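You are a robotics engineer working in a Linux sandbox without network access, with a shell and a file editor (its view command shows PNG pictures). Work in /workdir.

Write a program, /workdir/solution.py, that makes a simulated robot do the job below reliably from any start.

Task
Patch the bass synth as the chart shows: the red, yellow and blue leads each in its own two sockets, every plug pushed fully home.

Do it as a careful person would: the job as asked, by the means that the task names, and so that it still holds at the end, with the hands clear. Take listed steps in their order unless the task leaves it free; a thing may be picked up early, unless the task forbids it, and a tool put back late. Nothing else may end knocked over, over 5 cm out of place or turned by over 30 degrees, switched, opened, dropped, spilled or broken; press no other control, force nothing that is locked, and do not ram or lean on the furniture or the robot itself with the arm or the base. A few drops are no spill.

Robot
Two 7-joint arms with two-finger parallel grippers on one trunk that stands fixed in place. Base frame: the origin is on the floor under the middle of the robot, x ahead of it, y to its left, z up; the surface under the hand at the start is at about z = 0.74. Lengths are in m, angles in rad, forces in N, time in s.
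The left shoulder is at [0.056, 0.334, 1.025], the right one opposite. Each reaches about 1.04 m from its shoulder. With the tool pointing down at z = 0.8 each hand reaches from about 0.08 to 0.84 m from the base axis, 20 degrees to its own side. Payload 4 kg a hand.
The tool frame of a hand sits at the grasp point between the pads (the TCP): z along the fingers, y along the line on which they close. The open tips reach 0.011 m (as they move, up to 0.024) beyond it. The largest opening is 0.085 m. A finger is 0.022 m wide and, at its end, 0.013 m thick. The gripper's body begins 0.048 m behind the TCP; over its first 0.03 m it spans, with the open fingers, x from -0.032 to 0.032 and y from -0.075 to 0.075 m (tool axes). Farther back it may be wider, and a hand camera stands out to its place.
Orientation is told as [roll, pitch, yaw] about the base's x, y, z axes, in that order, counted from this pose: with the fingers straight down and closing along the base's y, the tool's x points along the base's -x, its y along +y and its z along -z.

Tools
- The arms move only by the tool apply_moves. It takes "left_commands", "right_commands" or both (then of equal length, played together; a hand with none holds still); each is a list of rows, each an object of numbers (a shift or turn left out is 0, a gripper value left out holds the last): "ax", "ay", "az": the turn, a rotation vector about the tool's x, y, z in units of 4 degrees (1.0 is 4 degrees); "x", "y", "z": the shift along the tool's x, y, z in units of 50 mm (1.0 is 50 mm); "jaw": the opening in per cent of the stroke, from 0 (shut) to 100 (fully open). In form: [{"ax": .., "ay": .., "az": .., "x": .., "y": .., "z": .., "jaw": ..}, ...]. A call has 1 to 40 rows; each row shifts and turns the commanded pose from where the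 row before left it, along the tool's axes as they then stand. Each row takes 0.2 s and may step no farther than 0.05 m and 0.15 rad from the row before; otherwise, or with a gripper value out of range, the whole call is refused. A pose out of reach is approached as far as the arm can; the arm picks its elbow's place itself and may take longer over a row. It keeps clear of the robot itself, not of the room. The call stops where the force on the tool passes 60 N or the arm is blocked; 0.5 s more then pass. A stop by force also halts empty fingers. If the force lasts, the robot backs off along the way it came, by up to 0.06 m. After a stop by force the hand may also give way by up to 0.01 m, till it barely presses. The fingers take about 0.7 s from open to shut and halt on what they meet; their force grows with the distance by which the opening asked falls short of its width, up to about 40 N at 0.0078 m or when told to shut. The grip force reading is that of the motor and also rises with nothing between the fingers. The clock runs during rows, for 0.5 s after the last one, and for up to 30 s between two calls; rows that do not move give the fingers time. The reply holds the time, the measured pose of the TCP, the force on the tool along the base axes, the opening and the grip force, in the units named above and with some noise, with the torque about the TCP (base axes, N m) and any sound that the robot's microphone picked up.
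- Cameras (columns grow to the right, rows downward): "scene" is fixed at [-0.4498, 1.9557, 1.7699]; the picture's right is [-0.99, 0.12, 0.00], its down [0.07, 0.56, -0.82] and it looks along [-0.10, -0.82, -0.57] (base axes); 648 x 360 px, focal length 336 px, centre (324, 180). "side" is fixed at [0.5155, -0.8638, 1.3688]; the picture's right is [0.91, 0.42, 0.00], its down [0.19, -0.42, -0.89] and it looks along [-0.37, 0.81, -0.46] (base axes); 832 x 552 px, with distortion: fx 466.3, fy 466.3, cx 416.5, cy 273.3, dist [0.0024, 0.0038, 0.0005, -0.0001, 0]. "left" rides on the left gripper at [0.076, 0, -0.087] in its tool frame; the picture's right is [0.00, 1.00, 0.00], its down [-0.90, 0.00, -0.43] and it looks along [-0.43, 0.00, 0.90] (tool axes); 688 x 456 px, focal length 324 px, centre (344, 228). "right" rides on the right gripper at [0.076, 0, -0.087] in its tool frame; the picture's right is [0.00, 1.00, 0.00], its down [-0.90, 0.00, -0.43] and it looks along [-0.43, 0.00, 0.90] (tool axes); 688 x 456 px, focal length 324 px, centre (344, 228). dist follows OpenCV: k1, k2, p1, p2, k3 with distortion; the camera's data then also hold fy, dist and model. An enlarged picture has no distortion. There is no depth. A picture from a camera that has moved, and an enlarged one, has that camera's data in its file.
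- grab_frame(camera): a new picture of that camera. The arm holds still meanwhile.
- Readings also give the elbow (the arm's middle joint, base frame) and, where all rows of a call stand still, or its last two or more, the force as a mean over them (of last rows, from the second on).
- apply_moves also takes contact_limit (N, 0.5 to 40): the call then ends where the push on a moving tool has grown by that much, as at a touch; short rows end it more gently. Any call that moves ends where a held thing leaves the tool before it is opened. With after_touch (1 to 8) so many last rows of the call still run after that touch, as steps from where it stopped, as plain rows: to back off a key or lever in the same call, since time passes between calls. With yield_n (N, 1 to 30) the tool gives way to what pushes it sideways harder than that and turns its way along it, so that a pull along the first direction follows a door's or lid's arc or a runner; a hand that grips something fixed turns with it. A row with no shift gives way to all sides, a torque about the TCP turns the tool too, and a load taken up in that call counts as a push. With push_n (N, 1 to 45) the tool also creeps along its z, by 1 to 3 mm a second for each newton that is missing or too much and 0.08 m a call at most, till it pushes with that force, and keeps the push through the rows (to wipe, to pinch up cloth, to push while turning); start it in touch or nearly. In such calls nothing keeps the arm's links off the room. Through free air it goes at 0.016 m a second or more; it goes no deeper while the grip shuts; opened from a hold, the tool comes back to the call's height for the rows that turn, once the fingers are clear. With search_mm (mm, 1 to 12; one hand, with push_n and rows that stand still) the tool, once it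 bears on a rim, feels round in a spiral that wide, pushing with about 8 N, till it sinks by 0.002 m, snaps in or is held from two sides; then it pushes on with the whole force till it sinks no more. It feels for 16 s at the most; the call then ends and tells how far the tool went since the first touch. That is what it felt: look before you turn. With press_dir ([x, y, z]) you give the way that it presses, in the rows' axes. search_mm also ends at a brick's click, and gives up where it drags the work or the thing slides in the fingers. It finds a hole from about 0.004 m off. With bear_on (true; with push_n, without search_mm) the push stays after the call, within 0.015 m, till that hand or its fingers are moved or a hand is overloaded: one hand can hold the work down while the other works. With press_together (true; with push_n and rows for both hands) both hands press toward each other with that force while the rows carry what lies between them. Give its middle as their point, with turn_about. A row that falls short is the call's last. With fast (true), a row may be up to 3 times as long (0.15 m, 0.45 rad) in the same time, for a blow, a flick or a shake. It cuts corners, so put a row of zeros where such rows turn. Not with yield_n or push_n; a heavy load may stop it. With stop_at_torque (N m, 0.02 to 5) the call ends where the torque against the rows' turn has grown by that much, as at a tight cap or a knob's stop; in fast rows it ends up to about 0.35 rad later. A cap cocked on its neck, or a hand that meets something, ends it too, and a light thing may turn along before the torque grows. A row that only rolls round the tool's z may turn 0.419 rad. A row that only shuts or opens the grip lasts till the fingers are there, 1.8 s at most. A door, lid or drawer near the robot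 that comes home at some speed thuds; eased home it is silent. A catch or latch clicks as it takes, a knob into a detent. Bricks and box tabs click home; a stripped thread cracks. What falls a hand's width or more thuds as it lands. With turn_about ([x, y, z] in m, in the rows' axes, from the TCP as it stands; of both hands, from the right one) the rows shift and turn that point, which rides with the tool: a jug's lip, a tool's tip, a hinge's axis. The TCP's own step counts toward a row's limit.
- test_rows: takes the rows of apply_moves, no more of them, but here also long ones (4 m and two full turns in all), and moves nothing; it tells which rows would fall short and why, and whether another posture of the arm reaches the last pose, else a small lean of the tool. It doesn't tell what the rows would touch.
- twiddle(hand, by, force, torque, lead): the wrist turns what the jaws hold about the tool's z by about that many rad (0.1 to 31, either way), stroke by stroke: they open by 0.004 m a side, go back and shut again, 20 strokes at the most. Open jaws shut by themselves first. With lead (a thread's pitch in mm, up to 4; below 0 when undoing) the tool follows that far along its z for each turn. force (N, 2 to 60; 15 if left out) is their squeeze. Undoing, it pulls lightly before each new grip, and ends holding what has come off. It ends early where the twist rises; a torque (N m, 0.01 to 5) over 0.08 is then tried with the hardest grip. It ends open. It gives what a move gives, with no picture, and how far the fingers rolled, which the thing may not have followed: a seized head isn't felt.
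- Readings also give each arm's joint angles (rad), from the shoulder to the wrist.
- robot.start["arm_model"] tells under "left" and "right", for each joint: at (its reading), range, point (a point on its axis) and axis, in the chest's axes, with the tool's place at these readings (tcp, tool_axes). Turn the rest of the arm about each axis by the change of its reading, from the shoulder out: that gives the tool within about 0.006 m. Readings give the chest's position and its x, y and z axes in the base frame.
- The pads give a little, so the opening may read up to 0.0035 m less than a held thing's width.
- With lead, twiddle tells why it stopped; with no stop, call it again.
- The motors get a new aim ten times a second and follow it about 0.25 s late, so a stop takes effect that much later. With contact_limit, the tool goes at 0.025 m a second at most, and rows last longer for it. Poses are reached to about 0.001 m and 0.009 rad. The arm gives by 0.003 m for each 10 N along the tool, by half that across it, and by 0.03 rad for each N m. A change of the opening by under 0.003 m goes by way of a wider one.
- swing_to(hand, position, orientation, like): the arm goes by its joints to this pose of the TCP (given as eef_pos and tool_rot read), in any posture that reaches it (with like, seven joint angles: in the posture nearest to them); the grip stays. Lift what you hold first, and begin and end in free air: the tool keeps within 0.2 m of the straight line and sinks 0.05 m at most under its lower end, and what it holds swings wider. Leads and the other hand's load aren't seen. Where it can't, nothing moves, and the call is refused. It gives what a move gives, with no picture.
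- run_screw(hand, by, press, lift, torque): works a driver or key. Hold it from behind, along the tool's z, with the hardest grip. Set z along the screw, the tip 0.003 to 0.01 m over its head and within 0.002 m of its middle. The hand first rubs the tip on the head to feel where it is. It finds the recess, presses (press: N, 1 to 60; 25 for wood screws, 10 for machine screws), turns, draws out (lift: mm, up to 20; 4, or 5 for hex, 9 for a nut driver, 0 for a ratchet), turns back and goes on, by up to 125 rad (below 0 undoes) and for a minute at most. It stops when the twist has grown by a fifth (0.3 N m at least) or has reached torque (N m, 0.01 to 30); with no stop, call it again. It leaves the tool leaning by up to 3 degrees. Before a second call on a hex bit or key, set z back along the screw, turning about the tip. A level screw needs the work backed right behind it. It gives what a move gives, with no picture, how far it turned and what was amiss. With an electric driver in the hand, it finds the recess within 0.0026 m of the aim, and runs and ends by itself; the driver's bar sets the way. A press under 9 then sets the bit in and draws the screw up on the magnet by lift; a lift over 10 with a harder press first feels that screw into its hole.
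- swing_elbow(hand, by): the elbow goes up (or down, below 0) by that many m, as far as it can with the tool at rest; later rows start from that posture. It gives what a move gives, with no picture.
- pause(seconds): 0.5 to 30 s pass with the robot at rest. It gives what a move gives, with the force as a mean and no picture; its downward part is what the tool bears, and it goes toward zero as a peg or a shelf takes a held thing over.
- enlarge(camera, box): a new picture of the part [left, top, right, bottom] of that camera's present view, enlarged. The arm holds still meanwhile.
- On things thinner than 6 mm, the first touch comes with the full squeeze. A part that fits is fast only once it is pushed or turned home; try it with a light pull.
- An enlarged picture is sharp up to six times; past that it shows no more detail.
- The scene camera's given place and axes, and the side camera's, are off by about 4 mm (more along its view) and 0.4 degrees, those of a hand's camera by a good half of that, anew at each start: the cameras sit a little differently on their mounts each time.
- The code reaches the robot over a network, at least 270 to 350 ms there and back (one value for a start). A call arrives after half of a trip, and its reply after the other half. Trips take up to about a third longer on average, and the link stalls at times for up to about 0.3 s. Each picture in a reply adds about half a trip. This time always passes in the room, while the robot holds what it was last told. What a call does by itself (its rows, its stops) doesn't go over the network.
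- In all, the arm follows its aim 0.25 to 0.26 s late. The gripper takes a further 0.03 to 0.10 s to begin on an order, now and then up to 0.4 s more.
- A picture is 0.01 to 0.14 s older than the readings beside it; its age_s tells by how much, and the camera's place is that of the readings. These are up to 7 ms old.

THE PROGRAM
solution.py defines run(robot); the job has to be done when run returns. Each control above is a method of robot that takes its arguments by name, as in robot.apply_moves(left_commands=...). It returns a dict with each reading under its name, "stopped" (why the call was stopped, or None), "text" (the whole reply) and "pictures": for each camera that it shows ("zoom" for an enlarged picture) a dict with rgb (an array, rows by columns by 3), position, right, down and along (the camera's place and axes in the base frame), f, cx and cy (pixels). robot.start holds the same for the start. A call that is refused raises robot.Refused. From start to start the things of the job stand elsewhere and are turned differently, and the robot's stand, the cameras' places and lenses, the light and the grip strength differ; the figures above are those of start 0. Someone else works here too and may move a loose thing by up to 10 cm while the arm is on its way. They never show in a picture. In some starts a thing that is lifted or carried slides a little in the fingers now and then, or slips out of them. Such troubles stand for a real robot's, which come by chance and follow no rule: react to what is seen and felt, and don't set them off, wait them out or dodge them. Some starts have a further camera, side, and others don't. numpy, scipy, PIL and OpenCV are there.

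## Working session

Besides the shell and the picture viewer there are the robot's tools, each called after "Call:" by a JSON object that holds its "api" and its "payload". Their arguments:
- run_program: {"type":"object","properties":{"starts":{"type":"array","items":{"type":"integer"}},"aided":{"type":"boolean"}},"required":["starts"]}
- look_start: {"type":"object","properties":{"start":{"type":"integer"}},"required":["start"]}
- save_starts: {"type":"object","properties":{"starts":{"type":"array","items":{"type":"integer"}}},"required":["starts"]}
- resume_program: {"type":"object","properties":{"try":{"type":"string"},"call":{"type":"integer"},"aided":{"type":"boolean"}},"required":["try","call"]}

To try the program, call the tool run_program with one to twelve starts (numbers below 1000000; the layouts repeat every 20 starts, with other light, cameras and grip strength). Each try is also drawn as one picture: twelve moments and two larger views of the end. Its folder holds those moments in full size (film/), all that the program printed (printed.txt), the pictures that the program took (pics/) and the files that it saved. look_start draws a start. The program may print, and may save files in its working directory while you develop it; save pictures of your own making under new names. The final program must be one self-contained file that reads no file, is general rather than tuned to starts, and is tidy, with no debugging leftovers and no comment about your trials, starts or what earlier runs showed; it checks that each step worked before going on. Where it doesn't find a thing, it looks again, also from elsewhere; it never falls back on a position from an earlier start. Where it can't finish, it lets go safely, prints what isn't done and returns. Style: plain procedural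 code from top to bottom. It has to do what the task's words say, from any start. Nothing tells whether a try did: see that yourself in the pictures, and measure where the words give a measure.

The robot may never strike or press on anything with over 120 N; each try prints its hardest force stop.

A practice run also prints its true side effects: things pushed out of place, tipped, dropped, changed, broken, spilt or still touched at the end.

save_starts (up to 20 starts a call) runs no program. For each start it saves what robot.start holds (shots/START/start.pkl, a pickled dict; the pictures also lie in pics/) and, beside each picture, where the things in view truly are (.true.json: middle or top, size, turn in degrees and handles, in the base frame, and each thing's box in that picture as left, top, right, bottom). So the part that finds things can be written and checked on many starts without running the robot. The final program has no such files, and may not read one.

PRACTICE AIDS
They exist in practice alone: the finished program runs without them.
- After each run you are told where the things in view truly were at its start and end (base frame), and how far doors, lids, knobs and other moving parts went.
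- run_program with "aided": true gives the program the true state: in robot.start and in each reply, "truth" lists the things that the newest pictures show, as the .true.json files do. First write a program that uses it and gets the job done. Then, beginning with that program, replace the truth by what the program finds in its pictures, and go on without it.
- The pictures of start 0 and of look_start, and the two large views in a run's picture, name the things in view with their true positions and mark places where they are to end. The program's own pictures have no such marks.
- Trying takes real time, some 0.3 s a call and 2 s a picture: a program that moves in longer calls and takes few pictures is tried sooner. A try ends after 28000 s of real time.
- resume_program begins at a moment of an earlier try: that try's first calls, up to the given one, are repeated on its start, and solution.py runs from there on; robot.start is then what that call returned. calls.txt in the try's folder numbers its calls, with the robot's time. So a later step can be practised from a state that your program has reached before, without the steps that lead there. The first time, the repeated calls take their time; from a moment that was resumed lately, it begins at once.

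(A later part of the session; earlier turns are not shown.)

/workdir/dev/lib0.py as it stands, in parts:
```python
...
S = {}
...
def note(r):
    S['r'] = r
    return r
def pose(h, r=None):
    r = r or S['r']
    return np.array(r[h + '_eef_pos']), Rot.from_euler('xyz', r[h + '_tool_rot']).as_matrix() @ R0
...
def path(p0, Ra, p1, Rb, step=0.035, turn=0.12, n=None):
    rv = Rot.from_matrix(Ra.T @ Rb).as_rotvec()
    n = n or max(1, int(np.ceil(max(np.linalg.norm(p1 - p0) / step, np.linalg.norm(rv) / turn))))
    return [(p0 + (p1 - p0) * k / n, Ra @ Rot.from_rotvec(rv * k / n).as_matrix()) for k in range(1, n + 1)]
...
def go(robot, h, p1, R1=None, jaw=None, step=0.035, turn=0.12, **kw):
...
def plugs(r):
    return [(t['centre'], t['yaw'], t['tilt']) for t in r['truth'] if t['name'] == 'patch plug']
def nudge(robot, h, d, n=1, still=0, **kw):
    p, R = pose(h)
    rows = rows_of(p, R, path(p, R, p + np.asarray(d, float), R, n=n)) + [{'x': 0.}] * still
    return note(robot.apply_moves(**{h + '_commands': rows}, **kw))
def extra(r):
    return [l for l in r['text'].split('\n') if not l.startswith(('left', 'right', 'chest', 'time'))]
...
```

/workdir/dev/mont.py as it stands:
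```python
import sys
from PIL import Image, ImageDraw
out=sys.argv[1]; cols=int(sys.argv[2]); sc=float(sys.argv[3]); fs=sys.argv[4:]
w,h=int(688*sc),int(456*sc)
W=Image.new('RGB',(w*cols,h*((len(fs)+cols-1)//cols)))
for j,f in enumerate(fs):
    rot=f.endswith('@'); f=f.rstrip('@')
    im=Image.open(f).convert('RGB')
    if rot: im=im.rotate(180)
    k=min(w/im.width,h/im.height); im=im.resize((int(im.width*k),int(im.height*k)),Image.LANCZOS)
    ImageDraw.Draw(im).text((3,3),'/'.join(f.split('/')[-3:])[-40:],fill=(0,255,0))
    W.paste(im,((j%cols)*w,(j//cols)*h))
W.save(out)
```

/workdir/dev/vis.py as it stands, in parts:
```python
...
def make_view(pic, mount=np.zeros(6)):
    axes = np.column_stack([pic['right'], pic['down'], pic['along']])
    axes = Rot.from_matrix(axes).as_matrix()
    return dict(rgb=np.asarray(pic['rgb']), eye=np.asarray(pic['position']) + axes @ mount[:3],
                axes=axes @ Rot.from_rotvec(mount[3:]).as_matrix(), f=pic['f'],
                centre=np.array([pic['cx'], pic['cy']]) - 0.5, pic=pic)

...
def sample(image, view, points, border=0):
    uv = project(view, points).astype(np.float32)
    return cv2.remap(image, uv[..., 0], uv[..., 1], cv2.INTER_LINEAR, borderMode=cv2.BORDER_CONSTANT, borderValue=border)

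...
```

Call:
{"api": "run_program", "payload": {"starts": [0], "aided": true}}

```text
start 0: the program ran to its end; ended at 44 s after 24 calls; force stops 0; side effects: yellow patch a is still touched; picture: runs/009_start0/film.png
truly, at the start (base frame, m): patch lead middle [0.293, 0.153, 0.743]; patch plug middle [0.258, 0.326, 0.747], turned 11.0 degrees; patch plug middle [0.329, -0.019, 0.747], turned 11.0 degrees; patch lead middle [0.349, 0.017, 0.743]; patch plug middle [0.329, 0.192, 0.747], turned 7.0 degrees; patch plug middle [0.369, -0.158, 0.747], turned 7.0 degrees; patch lead middle [0.413, 0.15, 0.743]; patch plug middle [0.439, 0.324, 0.747], turned -9.0 degrees; patch plug middle [0.386, -0.024, 0.747], turned -9.0 degrees; bass synth middle [0.52, 0.05, 0.769], turned -88.0 degrees; bass synth tone knob middle [0.477, 0.177, 0.805], turned to 200.0 degrees (shut 0.0, open 300.0); bass synth rate knob middle [0.541, 0.117, 0.805], turned to 90.0 degrees (shut 0.0, open 300.0); bass synth decay knob middle [0.479, 0.115, 0.805], turned to 120.0 degrees (shut 0.0, open 300.0); bass synth tune knob middle [0.539, 0.179, 0.805], turned to 150.0 degrees (shut 0.0, open 300.0); diffuser block middle [0.506, -0.325, 0.78], turned -93.0 degrees; diffuser block middle [0.578, -0.33, 0.78], turned -94.0 degrees
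truly, at the end (base frame, m): patch lead middle [0.293, 0.153, 0.743]; patch plug middle [0.258, 0.326, 0.747], turned 11.0 degrees; patch plug middle [0.329, -0.019, 0.747], turned 11.0 degrees; patch lead middle [0.357, -0.005, 0.925]; patch plug middle [0.359, 0.105, 0.967], turned 93.0 degrees; patch plug middle [0.368, -0.082, 0.773], turned 68.0 degrees; patch lead middle [0.413, 0.15, 0.743]; patch plug middle [0.439, 0.324, 0.747], turned -9.0 degrees; patch plug middle [0.386, -0.024, 0.747], turned -9.0 degrees; diffuser block middle [0.362, -0.326, 0.78], turned -92.0 degrees; diffuser block middle [0.29, -0.327, 0.78], turned -86.0 degrees; diffuser block middle [0.434, -0.327, 0.78], turned -92.0 degrees; diffuser block middle [0.506, -0.325, 0.78], turned -93.0 degrees; bass synth decay knob middle [0.479, 0.115, 0.805], turned to 120.0 degrees (shut 0.0, open 300.0); bass synth tone knob middle [0.477, 0.177, 0.805], turned to 200.0 degrees (shut 0.0, open 300.0); diffuser block middle [0.362, -0.406, 0.755], turned -90.0 degrees
truly, parts that move: bass synth tone knob turns from 0 (shut) to 300 (open) degrees: 200 at the start, 200 to 200 on the way, 200 at the end; bass synth rate knob turns from 0 (shut) to 300 (open) degrees: 90 at the start, 90 to 90 on the way, 90 at the end; bass synth decay knob turns from 0 (shut) to 300 (open) degrees: 120 at the start, 120 to 120 on the way, 120 at the end; bass synth tune knob turns from 0 (shut) to 300 (open) degrees: 150 at the start, 150 to 150 on the way, 150 at the end
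```

```bash
cd /workdir; d=runs/009_start0; cut -c1-900 $d/log.txt | sed 's/stopped in row.*got/STOP/'; python3 dev/mont.py pics/m.png 3 0.8 $d/a1.png $d/a2.png $d/a3.png; sed -n 8,10p $d/calls.txt
```

```text
swing left [0.4203, 0.4003, 1.0797] [-1.587, 0.487, -1.885, 1.824, 0.576, 1.223, -0.4] 9.4 None
swing right [0.42, -0.3995, 1.0803] [0.131, -0.08, 0.353, 1.864, -0.038, 1.066, 0.244] 16.8 None
{'stopped': None, 'text': 'every row is in reach', 'every row is in reach': '', 'truth': [{'name': 'patch lead', 'centre': [0.293, 0.153, 0.743], 'corners': [[0.266, 0.29, 0.747], [0.321, 0.017, 0.747], [0.321, 0.017, 0.747], [0.266, 0.29, 0.747]], 'top_z': 0.747}, {'name': 'patch plug', 'centre': [0.258, 0.326, 0.747], 'size': [0.013, 0.013, 0.078], 'yaw': 11.0, 'tilt': 90, 'foot_top_z': [0.74, 0.753]}, {'name': 'patch plug', 'centre': [0.329, -0.019, 0.747], 'size': [0.013, 0.013, 0.078], 'yaw': 11.0, 'tilt': 90, 'foot_top_z': [0.74, 0.753]}, {'name': 'patch lead', 'centre': [0.349, 0.017, 0.743], 'corners': [[0.333, 0.155, 0.747], [0.365, -0.121, 0.747], [0.365, -0.121, 0.747], [0.333, 0.155, 0.747]], 'top_z': 0.747}, {'name': 'patch plug', 'centre': [0.329, 0.192, 0.747], 'size': [0.013, 0.013, 0.078], 'yaw': 7.0, 'tilt': 90, 'foot_top_z': [0.74, 0.753]}, {'name': 'patch plug', 'cent
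{'stopped': None, 'text': 'left hand would fall short: row 1 (row 1: joint 4 at its end (1 is at the shoulder); short by 0.123 m and 0.0 rad; no clear posture reaches the last pose from here)', 'left hand would fall short': 'row 1 (row 1: joint 4 at its end (1 is at the shoulder); short by 0.123 m and 0.0 rad; no clear posture reaches the last pose from here)', 'truth': [{'name': 'patch lead', 'centre': [0.293, 0.153, 0.743], 'corners': [[0.266, 0.29, 0.747], [0.321, 0.017, 0.747], [0.321, 0.017, 0.747], [0.266, 0.29, 0.747]], 'top_z': 0.747}, {'name': 'patch plug', 'centre': [0.258, 0.326, 0.747], 'size': [0.013, 0.013, 0.078], 'yaw': 11.0, 'tilt': 90, 'foot_top_z': [0.74, 0.753]}, {'name': 'patch plug', 'centre': [0.329, -0.019, 0.747], 'size': [0.013, 0.013, 0.078], 'yaw': 11.0, 'tilt': 90, 'foot_top_z': [0.74, 0.753]}, {'name': 'patch lead', 'centre': [0.349, 0.017, 0.743], 'corners'
{'stopped': None, 'text': 'left hand would fall short: row 2 (row 2: joint 4 at its end (1 is at the shoulder); short by 0.406 m and 0.0 rad; no clear posture reaches the last pose from here)', 'left hand would fall short': 'row 2 (row 2: joint 4 at its end (1 is at the shoulder); short by 0.406 m and 0.0 rad; no clear posture reaches the last pose from here)', 'truth': [{'name': 'patch lead', 'centre': [0.293, 0.153, 0.743], 'corners': [[0.266, 0.29, 0.747], [0.321, 0.017, 0.747], [0.321, 0.017, 0.747], [0.266, 0.29, 0.747]], 'top_z': 0.747}, {'name': 'patch plug', 'centre': [0.258, 0.326, 0.747], 'size': [0.013, 0.013, 0.078], 'yaw': 11.0, 'tilt': 90, 'foot_top_z': [0.74, 0.753]}, {'name': 'patch plug', 'centre': [0.329, -0.019, 0.747], 'size': [0.013, 0.013, 0.078], 'yaw': 11.0, 'tilt': 90, 'foot_top_z': [0.74, 0.753]}, {'name': 'patch lead', 'centre': [0.349, 0.017, 0.743], 'corners'
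go left [0.3321 0.1668 0.867 ] err [ 1.1 -1.3 -1.2] rot 0.0058 stop None F [-0.7, 0.8, -0.7] open 0.0245 q [0.218, 0.974, -1.11, 1.791, 0.853, 1.662, -0.241] t 21.5 []
go left [0.3321 0.1668 0.787 ] err [-0.4  1.   0.7] rot 0.0027 stop None F [1.3, 0.1, -0.6] open 0.0245 q [0.257, 1.108, -1.014, 1.836, 0.97, 1.534, -0.316] t 23.0 []
go left [0.3321 0.1668 0.762 ] err [-0.3 -0.2  3.8] rot 0.0059 stop STOP F [0.1, 0.2, 0.6] open 0.0245 q [0.265, 1.154, -0.993, 1.836, 1.009, 1.508, -0.337] t 25.8 []
jaw left 0 0.013 39.5
ease left [-1.4  0.9  0.5] [-0.429, 0.801, -1.744, 1.843, 0.773, 1.333, 0.119] None 33.1
[([0.359, 0.105, 0.967], 93.0, 46), ([0.369, -0.082, 0.773], 68.0, 34)]
[([0.359, 0.105, 0.967], 93.0, 46), ([0.368, -0.082, 0.773], 68.0, 33)]
[([0.359, 0.105, 0.967], 93.0, 46), ([0.368, -0.082, 0.773], 68.0, 33)]
[([0.359, 0.105, 0.967], 93.0, 46), ([0.368, -0.082, 0.773], 68.0, 33)]
[([0.359, 0.105, 0.967], 93.0, 46), ([0.368, -0.082, 0.773], 68.0, 33)]
[([0.359, 0.105, 0.967], 93.0, 46), ([0.368, -0.082, 0.773], 68.0, 33)]
[([0.359, 0.105, 0.967], 93.0, 46), ([0.368, -0.082, 0.773], 68.0, 33)]
[([0.359, 0.105, 0.967], 93.0, 46), ([0.368, -0.082, 0.773], 68.0, 33)]
go right [ 0.36   -0.1998  0.896 ] err [ 0.7  0.1 -0.3] rot 0.0024 stop None F [-0.3, -0.5, -0.2] open 0.0473 q [-0.354, 0.768, 0.168, 2.232, -1.077, 1.339, 3.06] t 42.1 []
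[([0.359, 0.105, 0.967], 93.0, 46), ([0.368, -0.082, 0.773], 68.0, 33)]
8 25.8 s apply_moves
9 26.8 s apply_moves
10 28.2 s apply_moves
```

View /workdir/pics/m.png

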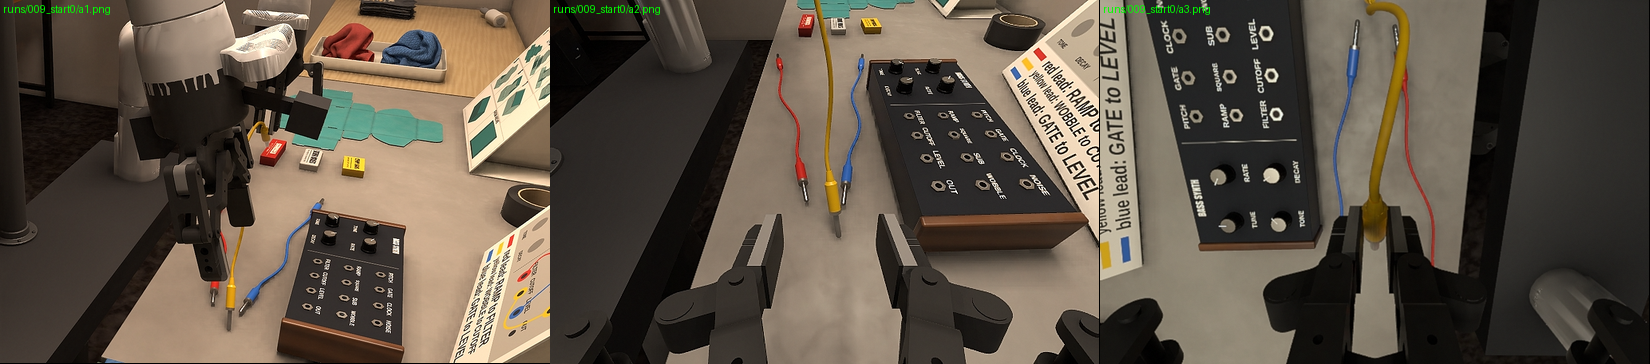

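```bash
cd /workdir; cat > dev/mk.sh <<'E'
cat dev/lib0.py $1 | sed 's/^import time, pickle/import time, pickle, sys\nsys.stdout = open("log.txt", "w", buffering=1)/' > solution.py
E
cat > dev/e8.py <<'E'
def run(robot):
    note(robot.start)
    up=np.array([0,0,1.])
    P,R=pose('right'); P=P+[-0.0012,0,0]
    def tr():
        r=robot.grab_frame(camera='side'); return [p for p in plugs(r) if p[0][2]>0.79],[(t['centre'],t['tilt']) for t in r['truth'] if t['name']=='bass synth']
    for off,tilt in (((0,0),0),((0.002,0),0),((0,-0.0035),0),((0,0),0.08)):
        print('--- off',off,tilt)
        Q=R@Rot.from_rotvec([0,tilt,0]).as_matrix(); tip=np.array([0,0,0.025])+0.05*R.T@-up
        T=P+R@tip-Q@tip+[off[0],off[1],-0.005]
        go(robot,'right',T,Q); go(robot,'right',T,Q)
        t0=S['r']['time']
        r=note(robot.apply_moves(right_commands=[{'x':0.}]*10,push_n=22,search_mm=5,press_dir=[float(v) for v in Q.T@-up]))
        print(r['time']-t0,np.round((pose('right')[0]-P)*1000,1),r['right_ft_force'],r['right_tool_rot'],r['stopped'],extra(r),tr())
        r=nudge(robot,'right',[0,0,0],still=2); print('after',np.round((pose('right')[0]-P)*1000,1),r['right_ft_force'])
        for k in range(11):
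            r=nudge(robot,'right',up*0.004,n=2,still=2); print('  pull',np.round((pose('right')[0]-P)*1000,1),r['right_ft_force'],r['stopped'],extra(r))
            if k==2: print(tr())
        print(tr())
E
sh dev/mk.sh dev/e8.py
```

```text
(no output)
```

Call:
{"api": "resume_program", "payload": {"try": "003_start0", "call": 15, "aided": true}}

```text
start 0: the program ran to its end; ended at 164 s after 72 calls; force stops 0; side effects: yellow patch b is still touched; picture: runs/010_start0/film.png
truly, at the start (base frame, m): patch lead middle [0.293, 0.153, 0.743]; patch plug middle [0.258, 0.326, 0.747], turned 11.0 degrees; patch plug middle [0.329, -0.019, 0.747], turned 11.0 degrees; patch lead middle [0.349, 0.017, 0.743]; patch plug middle [0.329, 0.192, 0.747], turned 7.0 degrees; patch plug middle [0.369, -0.158, 0.747], turned 7.0 degrees; patch lead middle [0.413, 0.15, 0.743]; patch plug middle [0.439, 0.324, 0.747], turned -9.0 degrees; patch plug middle [0.386, -0.024, 0.747], turned -9.0 degrees; bass synth middle [0.52, 0.05, 0.769], turned -88.0 degrees; bass synth tone knob middle [0.477, 0.177, 0.805], turned to 200.0 degrees (shut 0.0, open 300.0); bass synth rate knob middle [0.541, 0.117, 0.805], turned to 90.0 degrees (shut 0.0, open 300.0); bass synth decay knob middle [0.479, 0.115, 0.805], turned to 120.0 degrees (shut 0.0, open 300.0); bass synth tune knob middle [0.539, 0.179, 0.805], turned to 150.0 degrees (shut 0.0, open 300.0); diffuser block middle [0.506, -0.325, 0.78], turned -93.0 degrees; diffuser block middle [0.578, -0.33, 0.78], turned -94.0 degrees
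truly, at the end (base frame, m): patch lead middle [0.293, 0.153, 0.743]; patch plug middle [0.258, 0.326, 0.747], turned 11.0 degrees; patch plug middle [0.329, -0.019, 0.747], turned 11.0 degrees; patch lead middle [0.509, 0.008, 0.876]; patch plug middle [0.413, 0.079, 0.765], turned 120.0 degrees; patch plug middle [0.509, -0.089, 0.87], turned 42.0 degrees; patch lead middle [0.413, 0.15, 0.743]; patch plug middle [0.439, 0.324, 0.747], turned -9.0 degrees; patch plug middle [0.386, -0.024, 0.747], turned -9.0 degrees; bass synth middle [0.52, 0.05, 0.769], turned -88.0 degrees; bass synth decay knob middle [0.479, 0.115, 0.805], turned to 120.0 degrees (shut 0.0, open 300.0); bass synth rate knob middle [0.541, 0.117, 0.805], turned to 90.0 degrees (shut 0.0, open 300.0); diffuser block middle [0.506, -0.325, 0.78], turned -93.0 degrees; diffuser block middle [0.434, -0.327, 0.78], turned -92.0 degrees; diffuser block middle [0.578, -0.33, 0.78], turned -94.0 degrees; diffuser block middle [0.362, -0.326, 0.78], turned -92.0 degrees
truly, parts that move: bass synth tone knob turns from 0 (shut) to 300 (open) degrees: 200 at the start, 200 to 200 on the way, 200 at the end; bass synth rate knob turns from 0 (shut) to 300 (open) degrees: 90 at the start, 90 to 90 on the way, 90 at the end; bass synth decay knob turns from 0 (shut) to 300 (open) degrees: 120 at the start, 120 to 120 on the way, 120 at the end; bass synth tune knob turns from 0 (shut) to 300 (open) degrees: 150 at the start, 150 to 150 on the way, 150 at the end
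```

```bash
cd /workdir; d=$(ls -d runs/* | tail -1); grep -v '^go' $d/log.txt | cut -c1-600 | awk '/---/{n++} !(n>1 && /pull/)'
```

```text
--- off (0, 0) 0
4.800000000000004 [ -1.5  -1.5 -39.5] [0.5, -0.4, 0.4] [0.028, 1.036, -2.077] stopped in row 10 (right hand): it sank and bears again, or is held from two sides; the commanded pose is now the measured one ['the right tool went since the first touch: [-0.0011, -0.0019, -0.0301]', 'heard: snap', 'stopped in row 10 (right hand): it sank and bears again, or is held from two sides; the commanded pose is now the measured one'] ([([0.521, -0.074, 0.807], 58.0, 0)], [([0.52, 0.05, 0.769], 0)])
after [ -1.5  -1.6 -39.5] [0.6, -0.2, 0.2]
  pull [ -1.2  -1.2 -38. ] [0.5, -0.6, -9.6] None []
  pull [ -1.   -1.2 -33.6] [-0.9, -0.2, -8.6] None []
  pull [ -0.9  -1.2 -26.3] [-1.8, -2.7, -2.7] None []
([([0.521, -0.074, 0.82], 58.0, 1)], [([0.52, 0.05, 0.769], 0)])
  pull [ -0.7  -0.9 -22.8] [-1.9, -2.3, -4.4] None []
  pull [ -0.8  -1.1 -19.7] [0.1, -0.7, 1.1] None ['heard: pop']
  pull [ -1.1  -1.2 -16.1] [0.8, -0.1, -0.8] None []
  pull [ -1.   -1.4 -12.1] [-0.6, -0.2, -0.3] None []
  pull [-1.  -1.5 -7.6] [1.0, -0.8, -0.3] None []
  pull [-1.  -1.3 -4.1] [0.6, 0.6, -0.5] None []
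  pull [-1.2 -1.  -0.6] [0.0, -0.4, 0.0] None []
  pull [-1.3 -0.8  4.1] [-0.3, 0.1, -0.2] None []
([([0.521, -0.074, 0.85], 57.0, 1)], [([0.52, 0.05, 0.769], 0)])
--- off (0.002, 0) 0
4.900000000000006 [ -1.1  -1.7 -41.1] [0.2, 0.7, 0.1] [0.021, 1.1, -2.077] stopped in row 10 (right hand): it sank and bears again, or is held from two sides; the commanded pose is now the measured one ['the right tool went since the first touch: [-0.003, -0.0019, -0.0313]', 'heard: snap', 'stopped in row 10 (right hand): it sank and bears again, or is held from two sides; the commanded pose is now the measured one'] ([([0.521, -0.074, 0.807], 56.0, 1)], [([0.52, 0.05, 0.769], 0)])
after [ -1.1  -1.7 -41.1] [-0.3, -0.5, 0.0]
([([0.521, -0.074, 0.817], 55.0, 1)], [([0.52, 0.05, 0.769], 0)])
([([0.521, -0.074, 0.851], 55.0, 1)], [([0.52, 0.05, 0.769], 0)])
--- off (0, -0.0035) 0
17.799999999999997 [  6.3  -1.7 -14.8] [-3.8, 3.9, 5.8] [-0.009, 0.972, -2.143] None ['the right tool went since the first touch: [0.0058, 0.0015, -0.0037]'] ([([0.526, -0.08, 0.833], 44.0, 18)], [([0.52, 0.05, 0.769], 0)])
after [  7.   -2.9 -15. ] [-2.7, 3.0, 6.4]
([([0.528, -0.084, 0.841], 44.0, 19)], [([0.52, 0.05, 0.769], 0)])
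([([0.528, -0.084, 0.872], 44.0, 19)], [([0.52, 0.05, 0.769], 0)])
--- off (0, 0) 0.08
17.799999999999983 [ -4.5 -11.2 -19.5] [6.5, -0.1, 9.1] [0.038, 1.053, -2.074] None ['the right tool went since the first touch: [-0.0017, -0.0068, -0.0041]'] ([([0.515, -0.09, 0.831], 42.0, 25)], [([0.52, 0.05, 0.769], 0)])
after [ -4.8 -11.1 -19.6] [7.0, -0.5, 8.3]
([([0.509, -0.089, 0.838], 42.0, 26)], [([0.52, 0.05, 0.769], 0)])
([([0.509, -0.089, 0.87], 42.0, 26)], [([0.52, 0.05, 0.769], 0)])
```

```bash
cd /workdir
cat > dev/t_col.py <<'E'
import sys,pickle,json,glob
sys.path.insert(0,'dev')
from vis import *
for i in range(0,20):
    s=pickle.load(open(f'shots/{i}/start.pkl','rb'))
    h=('left','right')[i%2]
    v=make_view(s['pictures'][h]); im=v['rgb'].astype(float)
    hsv=cv2.cvtColor(v['rgb'],cv2.COLOR_RGB2HSV_FULL).astype(float); H=hsv[...,0]*360/256; Sa=hsv[...,1]/255; V=hsv[...,2]
    g=np.median(im[(Sa<0.35)&(V>70)&(V<240)],0)
    x,y=np.meshgrid(np.arange(.25,.55,.001),np.arange(-.27,.33,.001))
    fl=sample(v['rgb'],v,np.dstack([x,y,0*x+.745])).astype(float); fl=fl/g*g.mean()
    fl=fl.reshape(-1,3); fl=fl[fl.max(1)>40]
    R,G,B=fl.T; m=fl.max(1)
    out=[]
    for sel in ((R-G)/m>0.6,((G-B)/m>0.5),(B-R)/m>0.5,((R-B)/m>0.3)&((G-B)/m<0.3)&((R-G)/m<0.45)&(m<110)):
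        out.append(np.round(np.median(fl[sel]/m[sel,None],0),2) if sel.sum()>20 else None)
    print(i,g,*out)
E
python3 dev/t_col.py
```

```text
0 [138. 128. 112.] [1.   0.3  0.27] [1.   0.85 0.26] [0.35 0.55 1.  ] [1.   0.76 0.63]
1 [135. 121. 103.] None [1.   0.85 0.26] [0.32 0.53 1.  ] [1.   0.76 0.63]
2 [112. 100.  88.] [1.   0.33 0.31] [1.   0.84 0.24] [0.39 0.55 1.  ] [1.   0.75 0.61]
3 [140. 130. 118.] [1.   0.32 0.31] [1.   0.85 0.29] [0.37 0.55 1.  ] [1.   0.76 0.64]
4 [153. 140. 125.] [1.   0.31 0.3 ] [1.   0.85 0.24] [0.42 0.58 1.  ] [1.   0.74 0.62]
5 [137. 126. 118.] [1.   0.31 0.29] [1.   0.86 0.31] [0.33 0.55 1.  ] [1.   0.88 0.64]
6 [151. 136. 123.] None [1.   0.86 0.29] [0.35 0.55 1.  ] [1.   0.75 0.63]
7 [119. 105.  92.] [1.   0.33 0.3 ] [1.   0.84 0.25] [0.37 0.55 1.  ] [1.   0.87 0.63]
8 [127. 116. 104.] [1.   0.31 0.29] [1.   0.85 0.28] [0.37 0.55 1.  ] [1.   0.74 0.61]
9 [131. 118. 109.] [1.   0.28 0.25] [1.   0.86 0.23] [0.29 0.53 1.  ] [1.   0.72 0.59]
10 [150. 137. 119.] [1.   0.32 0.28] [1.   0.85 0.23] [0.36 0.57 1.  ] [1.   0.89 0.64]
11 [131. 117.  99.] None [1.   0.85 0.28] [0.38 0.56 1.  ] [1.   0.78 0.65]
12 [162. 146. 129.] None [1.   0.87 0.3 ] [0.32 0.54 1.  ] [1.   0.75 0.61]
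13 [147. 131. 120.] [1.   0.31 0.29] [1.   0.87 0.26] [0.4  0.57 1.  ] [1.   0.77 0.66]
14 [157. 147. 130.] [1.   0.34 0.31] [1.   0.84 0.28] [0.36 0.56 1.  ] [1.   0.87 0.66]
15 [144. 134. 115.] [1.   0.3  0.28] [1.   0.87 0.28] [0.39 0.57 1.  ] [1.   0.76 0.65]
16 [160. 149. 142.] [1.   0.31 0.29] [1.   0.86 0.31] [0.37 0.57 1.  ] [1.   0.76 0.64]
17 [112. 108. 105.] None None [0.29 0.53 1.  ] [1.   0.75 0.61]
18 [142. 128. 116.] [1.   0.33 0.31] [1.   0.84 0.23] [0.39 0.57 1.  ] [1.   0.76 0.61]
19 [144. 131. 117.] [1.   0.28 0.25] [1.   0.87 0.3 ] [0.3  0.53 1.  ] [1.   0.76 0.62]
```

```bash
cd /workdir && ls -la . dev runs && cat dev/lib0.py && cat dev/mk.sh
```

```text
.:
total 44
drwxr-xr-x  7 agent agent 4096 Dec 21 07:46 .
drwxr-xr-x 22 root  root  4096 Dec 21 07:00 ..
drwxr-xr-x  2 agent agent 4096 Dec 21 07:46 dev
drwxr-xr-x  2 agent agent 4096 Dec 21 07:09 pics
drwxr-xr-x 12 agent agent 4096 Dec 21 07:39 runs
drwxr-xr-x 22 agent agent 4096 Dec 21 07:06 shots
-rw-r--r--  1 agent agent 5942 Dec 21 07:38 solution.py
drwxr-xr-x  3 agent agent 4096 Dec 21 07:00 start0
-rw-r--r--  1 agent agent  716 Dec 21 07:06 summ.py

dev:
total 80
drwxr-xr-x 2 agent agent 4096 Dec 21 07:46 .
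drwxr-xr-x 7 agent agent 4096 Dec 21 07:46 ..
-rw-r--r-- 1 agent agent  958 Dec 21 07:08 e1.py
-rw-r--r-- 1 agent agent 1717 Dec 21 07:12 e2.py
-rw-r--r-- 1 agent agent  894 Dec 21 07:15 e3.py
-rw-r--r-- 1 agent agent  373 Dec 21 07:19 e4.py
-rw-r--r-- 1 agent agent 1418 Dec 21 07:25 e5.py
-rw-r--r-- 1 agent agent  783 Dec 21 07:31 e6.py
-rw-r--r-- 1 agent agent 1402 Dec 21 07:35 e7.py
-rw-r--r-- 1 agent agent 1220 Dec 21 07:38 e8.py
-rw-r--r-- 1 agent agent 4670 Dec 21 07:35 lib0.py
-rw-r--r-- 1 agent agent 1403 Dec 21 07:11 meas.py
-rw-r--r-- 1 agent agent  138 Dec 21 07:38 mk.sh
-rw-r--r-- 1 agent agent  574 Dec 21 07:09 mont.py
-rw-r--r-- 1 agent agent 1076 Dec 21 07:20 ortho.py
-rw-r--r-- 1 agent agent  862 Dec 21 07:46 t_col.py
-rw-r--r-- 1 agent agent  898 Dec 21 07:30 t_synth.py
-rw-r--r-- 1 agent agent 4568 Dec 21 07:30 vis.py

runs:
total 48
drwxr-xr-x 12 agent agent 4096 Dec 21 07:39 .
drwxr-xr-x  7 agent agent 4096 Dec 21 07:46 ..
drwxr-xr-x  4 agent agent 4096 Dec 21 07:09 002_start0
drwxr-xr-x  4 agent agent 4096 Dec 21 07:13 003_start0
drwxr-xr-x  4 agent agent 4096 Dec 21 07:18 004_start0
drwxr-xr-x  4 agent agent 4096 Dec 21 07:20 005_start1
drwxr-xr-x  4 agent agent 4096 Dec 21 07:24 006_start19
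drwxr-xr-x  4 agent agent 4096 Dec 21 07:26 007_start14
drwxr-xr-x  4 agent agent 4096 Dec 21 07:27 007_start19
drwxr-xr-x  4 agent agent 4096 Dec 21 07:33 008_start0
drwxr-xr-x  4 agent agent 4096 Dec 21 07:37 009_start0
drwxr-xr-x  4 agent agent 4096 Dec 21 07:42 010_start0
import time, pickle
import numpy as np, cv2
from scipy.spatial.transform import Rotation as Rot
R0 = np.diag([-1., 1., -1.])
S = {}
def unit(v):
    v = np.asarray(v, float); return v / np.linalg.norm(v)
def note(r):
    S['r'] = r
    return r
def pose(h, r=None):
    r = r or S['r']
    return np.array(r[h + '_eef_pos']), Rot.from_euler('xyz', r[h + '_tool_rot']).as_matrix() @ R0
def rpy(R):
    return Rot.from_matrix(R @ R0).as_euler('xyz')
def frame(z, x):
    z = unit(z); x = unit(np.asarray(x, float) - z * np.dot(x, z))
    return np.column_stack([x, np.cross(z, x), z])
def path(p0, Ra, p1, Rb, step=0.035, turn=0.12, n=None):
    rv = Rot.from_matrix(Ra.T @ Rb).as_rotvec()
    n = n or max(1, int(np.ceil(max(np.linalg.norm(p1 - p0) / step, np.linalg.norm(rv) / turn))))
    return [(p0 + (p1 - p0) * k / n, Ra @ Rot.from_rotvec(rv * k / n).as_matrix()) for k in range(1, n + 1)]
def rows_of(p, R, poses, jaw=None):
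    out = []
    for q, Q in poses:
        d = R.T @ (q - p) / 0.05
        a = Rot.from_matrix(R.T @ Q).as_rotvec() / np.radians(4)
        row = dict(x=float(d[0]), y=float(d[1]), z=float(d[2]), ax=float(a[0]), ay=float(a[1]), az=float(a[2]))
        if jaw is not None: row['jaw'] = float(jaw)
        out.append(row); p, R = q, Q
    return out
def go(robot, h, p1, R1=None, jaw=None, step=0.035, turn=0.12, **kw):
    p, R = pose(h)
    R1 = R if R1 is None else R1
    p1 = np.asarray(p1, float)
    rows = rows_of(p, R, path(p, R, p1, R1, step, turn), jaw)
    for i in range(0, len(rows), 40):
        r = note(robot.apply_moves(**{h + '_commands': rows[i:i + 40]}, **kw))
        if r['stopped']: break
    p, R = pose(h)
    print('go', h, np.round(p1, 4), 'err', np.round((p - p1) * 1000, 1), 'rot', round(float(np.linalg.norm(Rot.from_matrix(R.T @ R1).as_rotvec())), 4), 'stop', r['stopped'], 'F', r[h + '_ft_force'], 'open', r[h + '_opening'], 'q', r[h + '_joint angles'], 't', r['time'], list(r.get('pictures', {})))
    return r
def jaw(robot, h, j, n=1):
    r = note(robot.apply_moves(**{h + '_commands': [{'jaw': j}] * n}))
    print('jaw', h, j, r[h + '_opening'], r[h + '_grasp_force'])
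    return r
def snap(robot, cam, name, box=None):
    r = robot.enlarge(camera=cam, box=box) if box else robot.grab_frame(camera=cam)
    p = r['pictures']['zoom' if box else cam]
    pickle.dump(dict(p, reading={k: v for k, v in S['r'].items() if k not in ('pictures', 'scene', 'left', 'right', 'side', 'zoom')}), open(name + '.pkl', 'wb'))
    cv2.imwrite(name + '.png', p['rgb'][:, :, ::-1])
    return p
def grip_R(axis, back, th):
    axis = unit(axis); back = unit(np.asarray(back, float) - axis * np.dot(back, axis))
    z = axis * np.cos(th) - back * np.sin(th)
    x = -axis * np.sin(th) - back * np.cos(th)
    return np.column_stack([x, np.cross(z, x), z])
def roll(robot, h, ang):
    n = int(np.ceil(abs(ang) / 0.4))
    r = note(robot.apply_moves(**{h + '_commands': [{'az': np.degrees(ang) / 4 / n}] * n}))
    print('roll', r[h + '_joint angles'], r['stopped'])
def plugs(r):
    return [(t['centre'], t['yaw'], t['tilt']) for t in r['truth'] if t['name'] == 'patch plug']
def nudge(robot, h, d, n=1, still=0, **kw):
    p, R = pose(h)
    rows = rows_of(p, R, path(p, R, p + np.asarray(d, float), R, n=n)) + [{'x': 0.}] * still
    return note(robot.apply_moves(**{h + '_commands': rows}, **kw))
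def extra(r):
    return [l for l in r['text'].split('\n') if not l.startswith(('left', 'right', 'chest', 'time'))]
CAM = np.array([0.076, 0, -0.087]); CA = np.radians(25.5)
def view_pose(eye, target, top):
    a = unit(np.asarray(target, float) - eye); u = unit(np.asarray(top, float) - a * np.dot(top, a))
    z = a * np.cos(CA) + u * np.sin(CA); x = u * np.cos(CA) - a * np.sin(CA)
    R = np.column_stack([x, np.cross(z, x), z])
    return np.asarray(eye) - R @ CAM, R
def swing(robot, h, P, R, like=None):
    kw = dict(like=[float(v) for v in like]) if like is not None else {}
    r = note(robot.swing_to(hand=h, position=[float(v) for v in P], orientation=[float(v) for v in rpy(R)], **kw))
    print('swing', h, r[h + '_eef_pos'], r[h + '_joint angles'], r['time'], r['stopped'])
def ease(robot, goals, n, **kw):
    cmd = {}
    for h, (p1, R1) in goals.items():
        p, R = pose(h); rv = Rot.from_matrix(R.T @ R1).as_rotvec()
        ts = 0.5 - 0.5 * np.cos(np.pi * np.arange(1, n + 1) / n)
        cmd[h + '_commands'] = rows_of(p, R, [(p + (p1 - p) * t, R @ Rot.from_rotvec(rv * t).as_matrix()) for t in ts])
    r = note(robot.apply_moves(**cmd, **kw))
    for h in goals: print('ease', h, np.round((pose(h)[0] - goals[h][0]) * 1000, 1), r[h + '_joint angles'], r['stopped'], r['time'])
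    return r
cat dev/lib0.py $1 | sed 's/^import time, pickle/import time, pickle, sys\nsys.stdout = open("log.txt", "w", buffering=1)/' > solution.py
```

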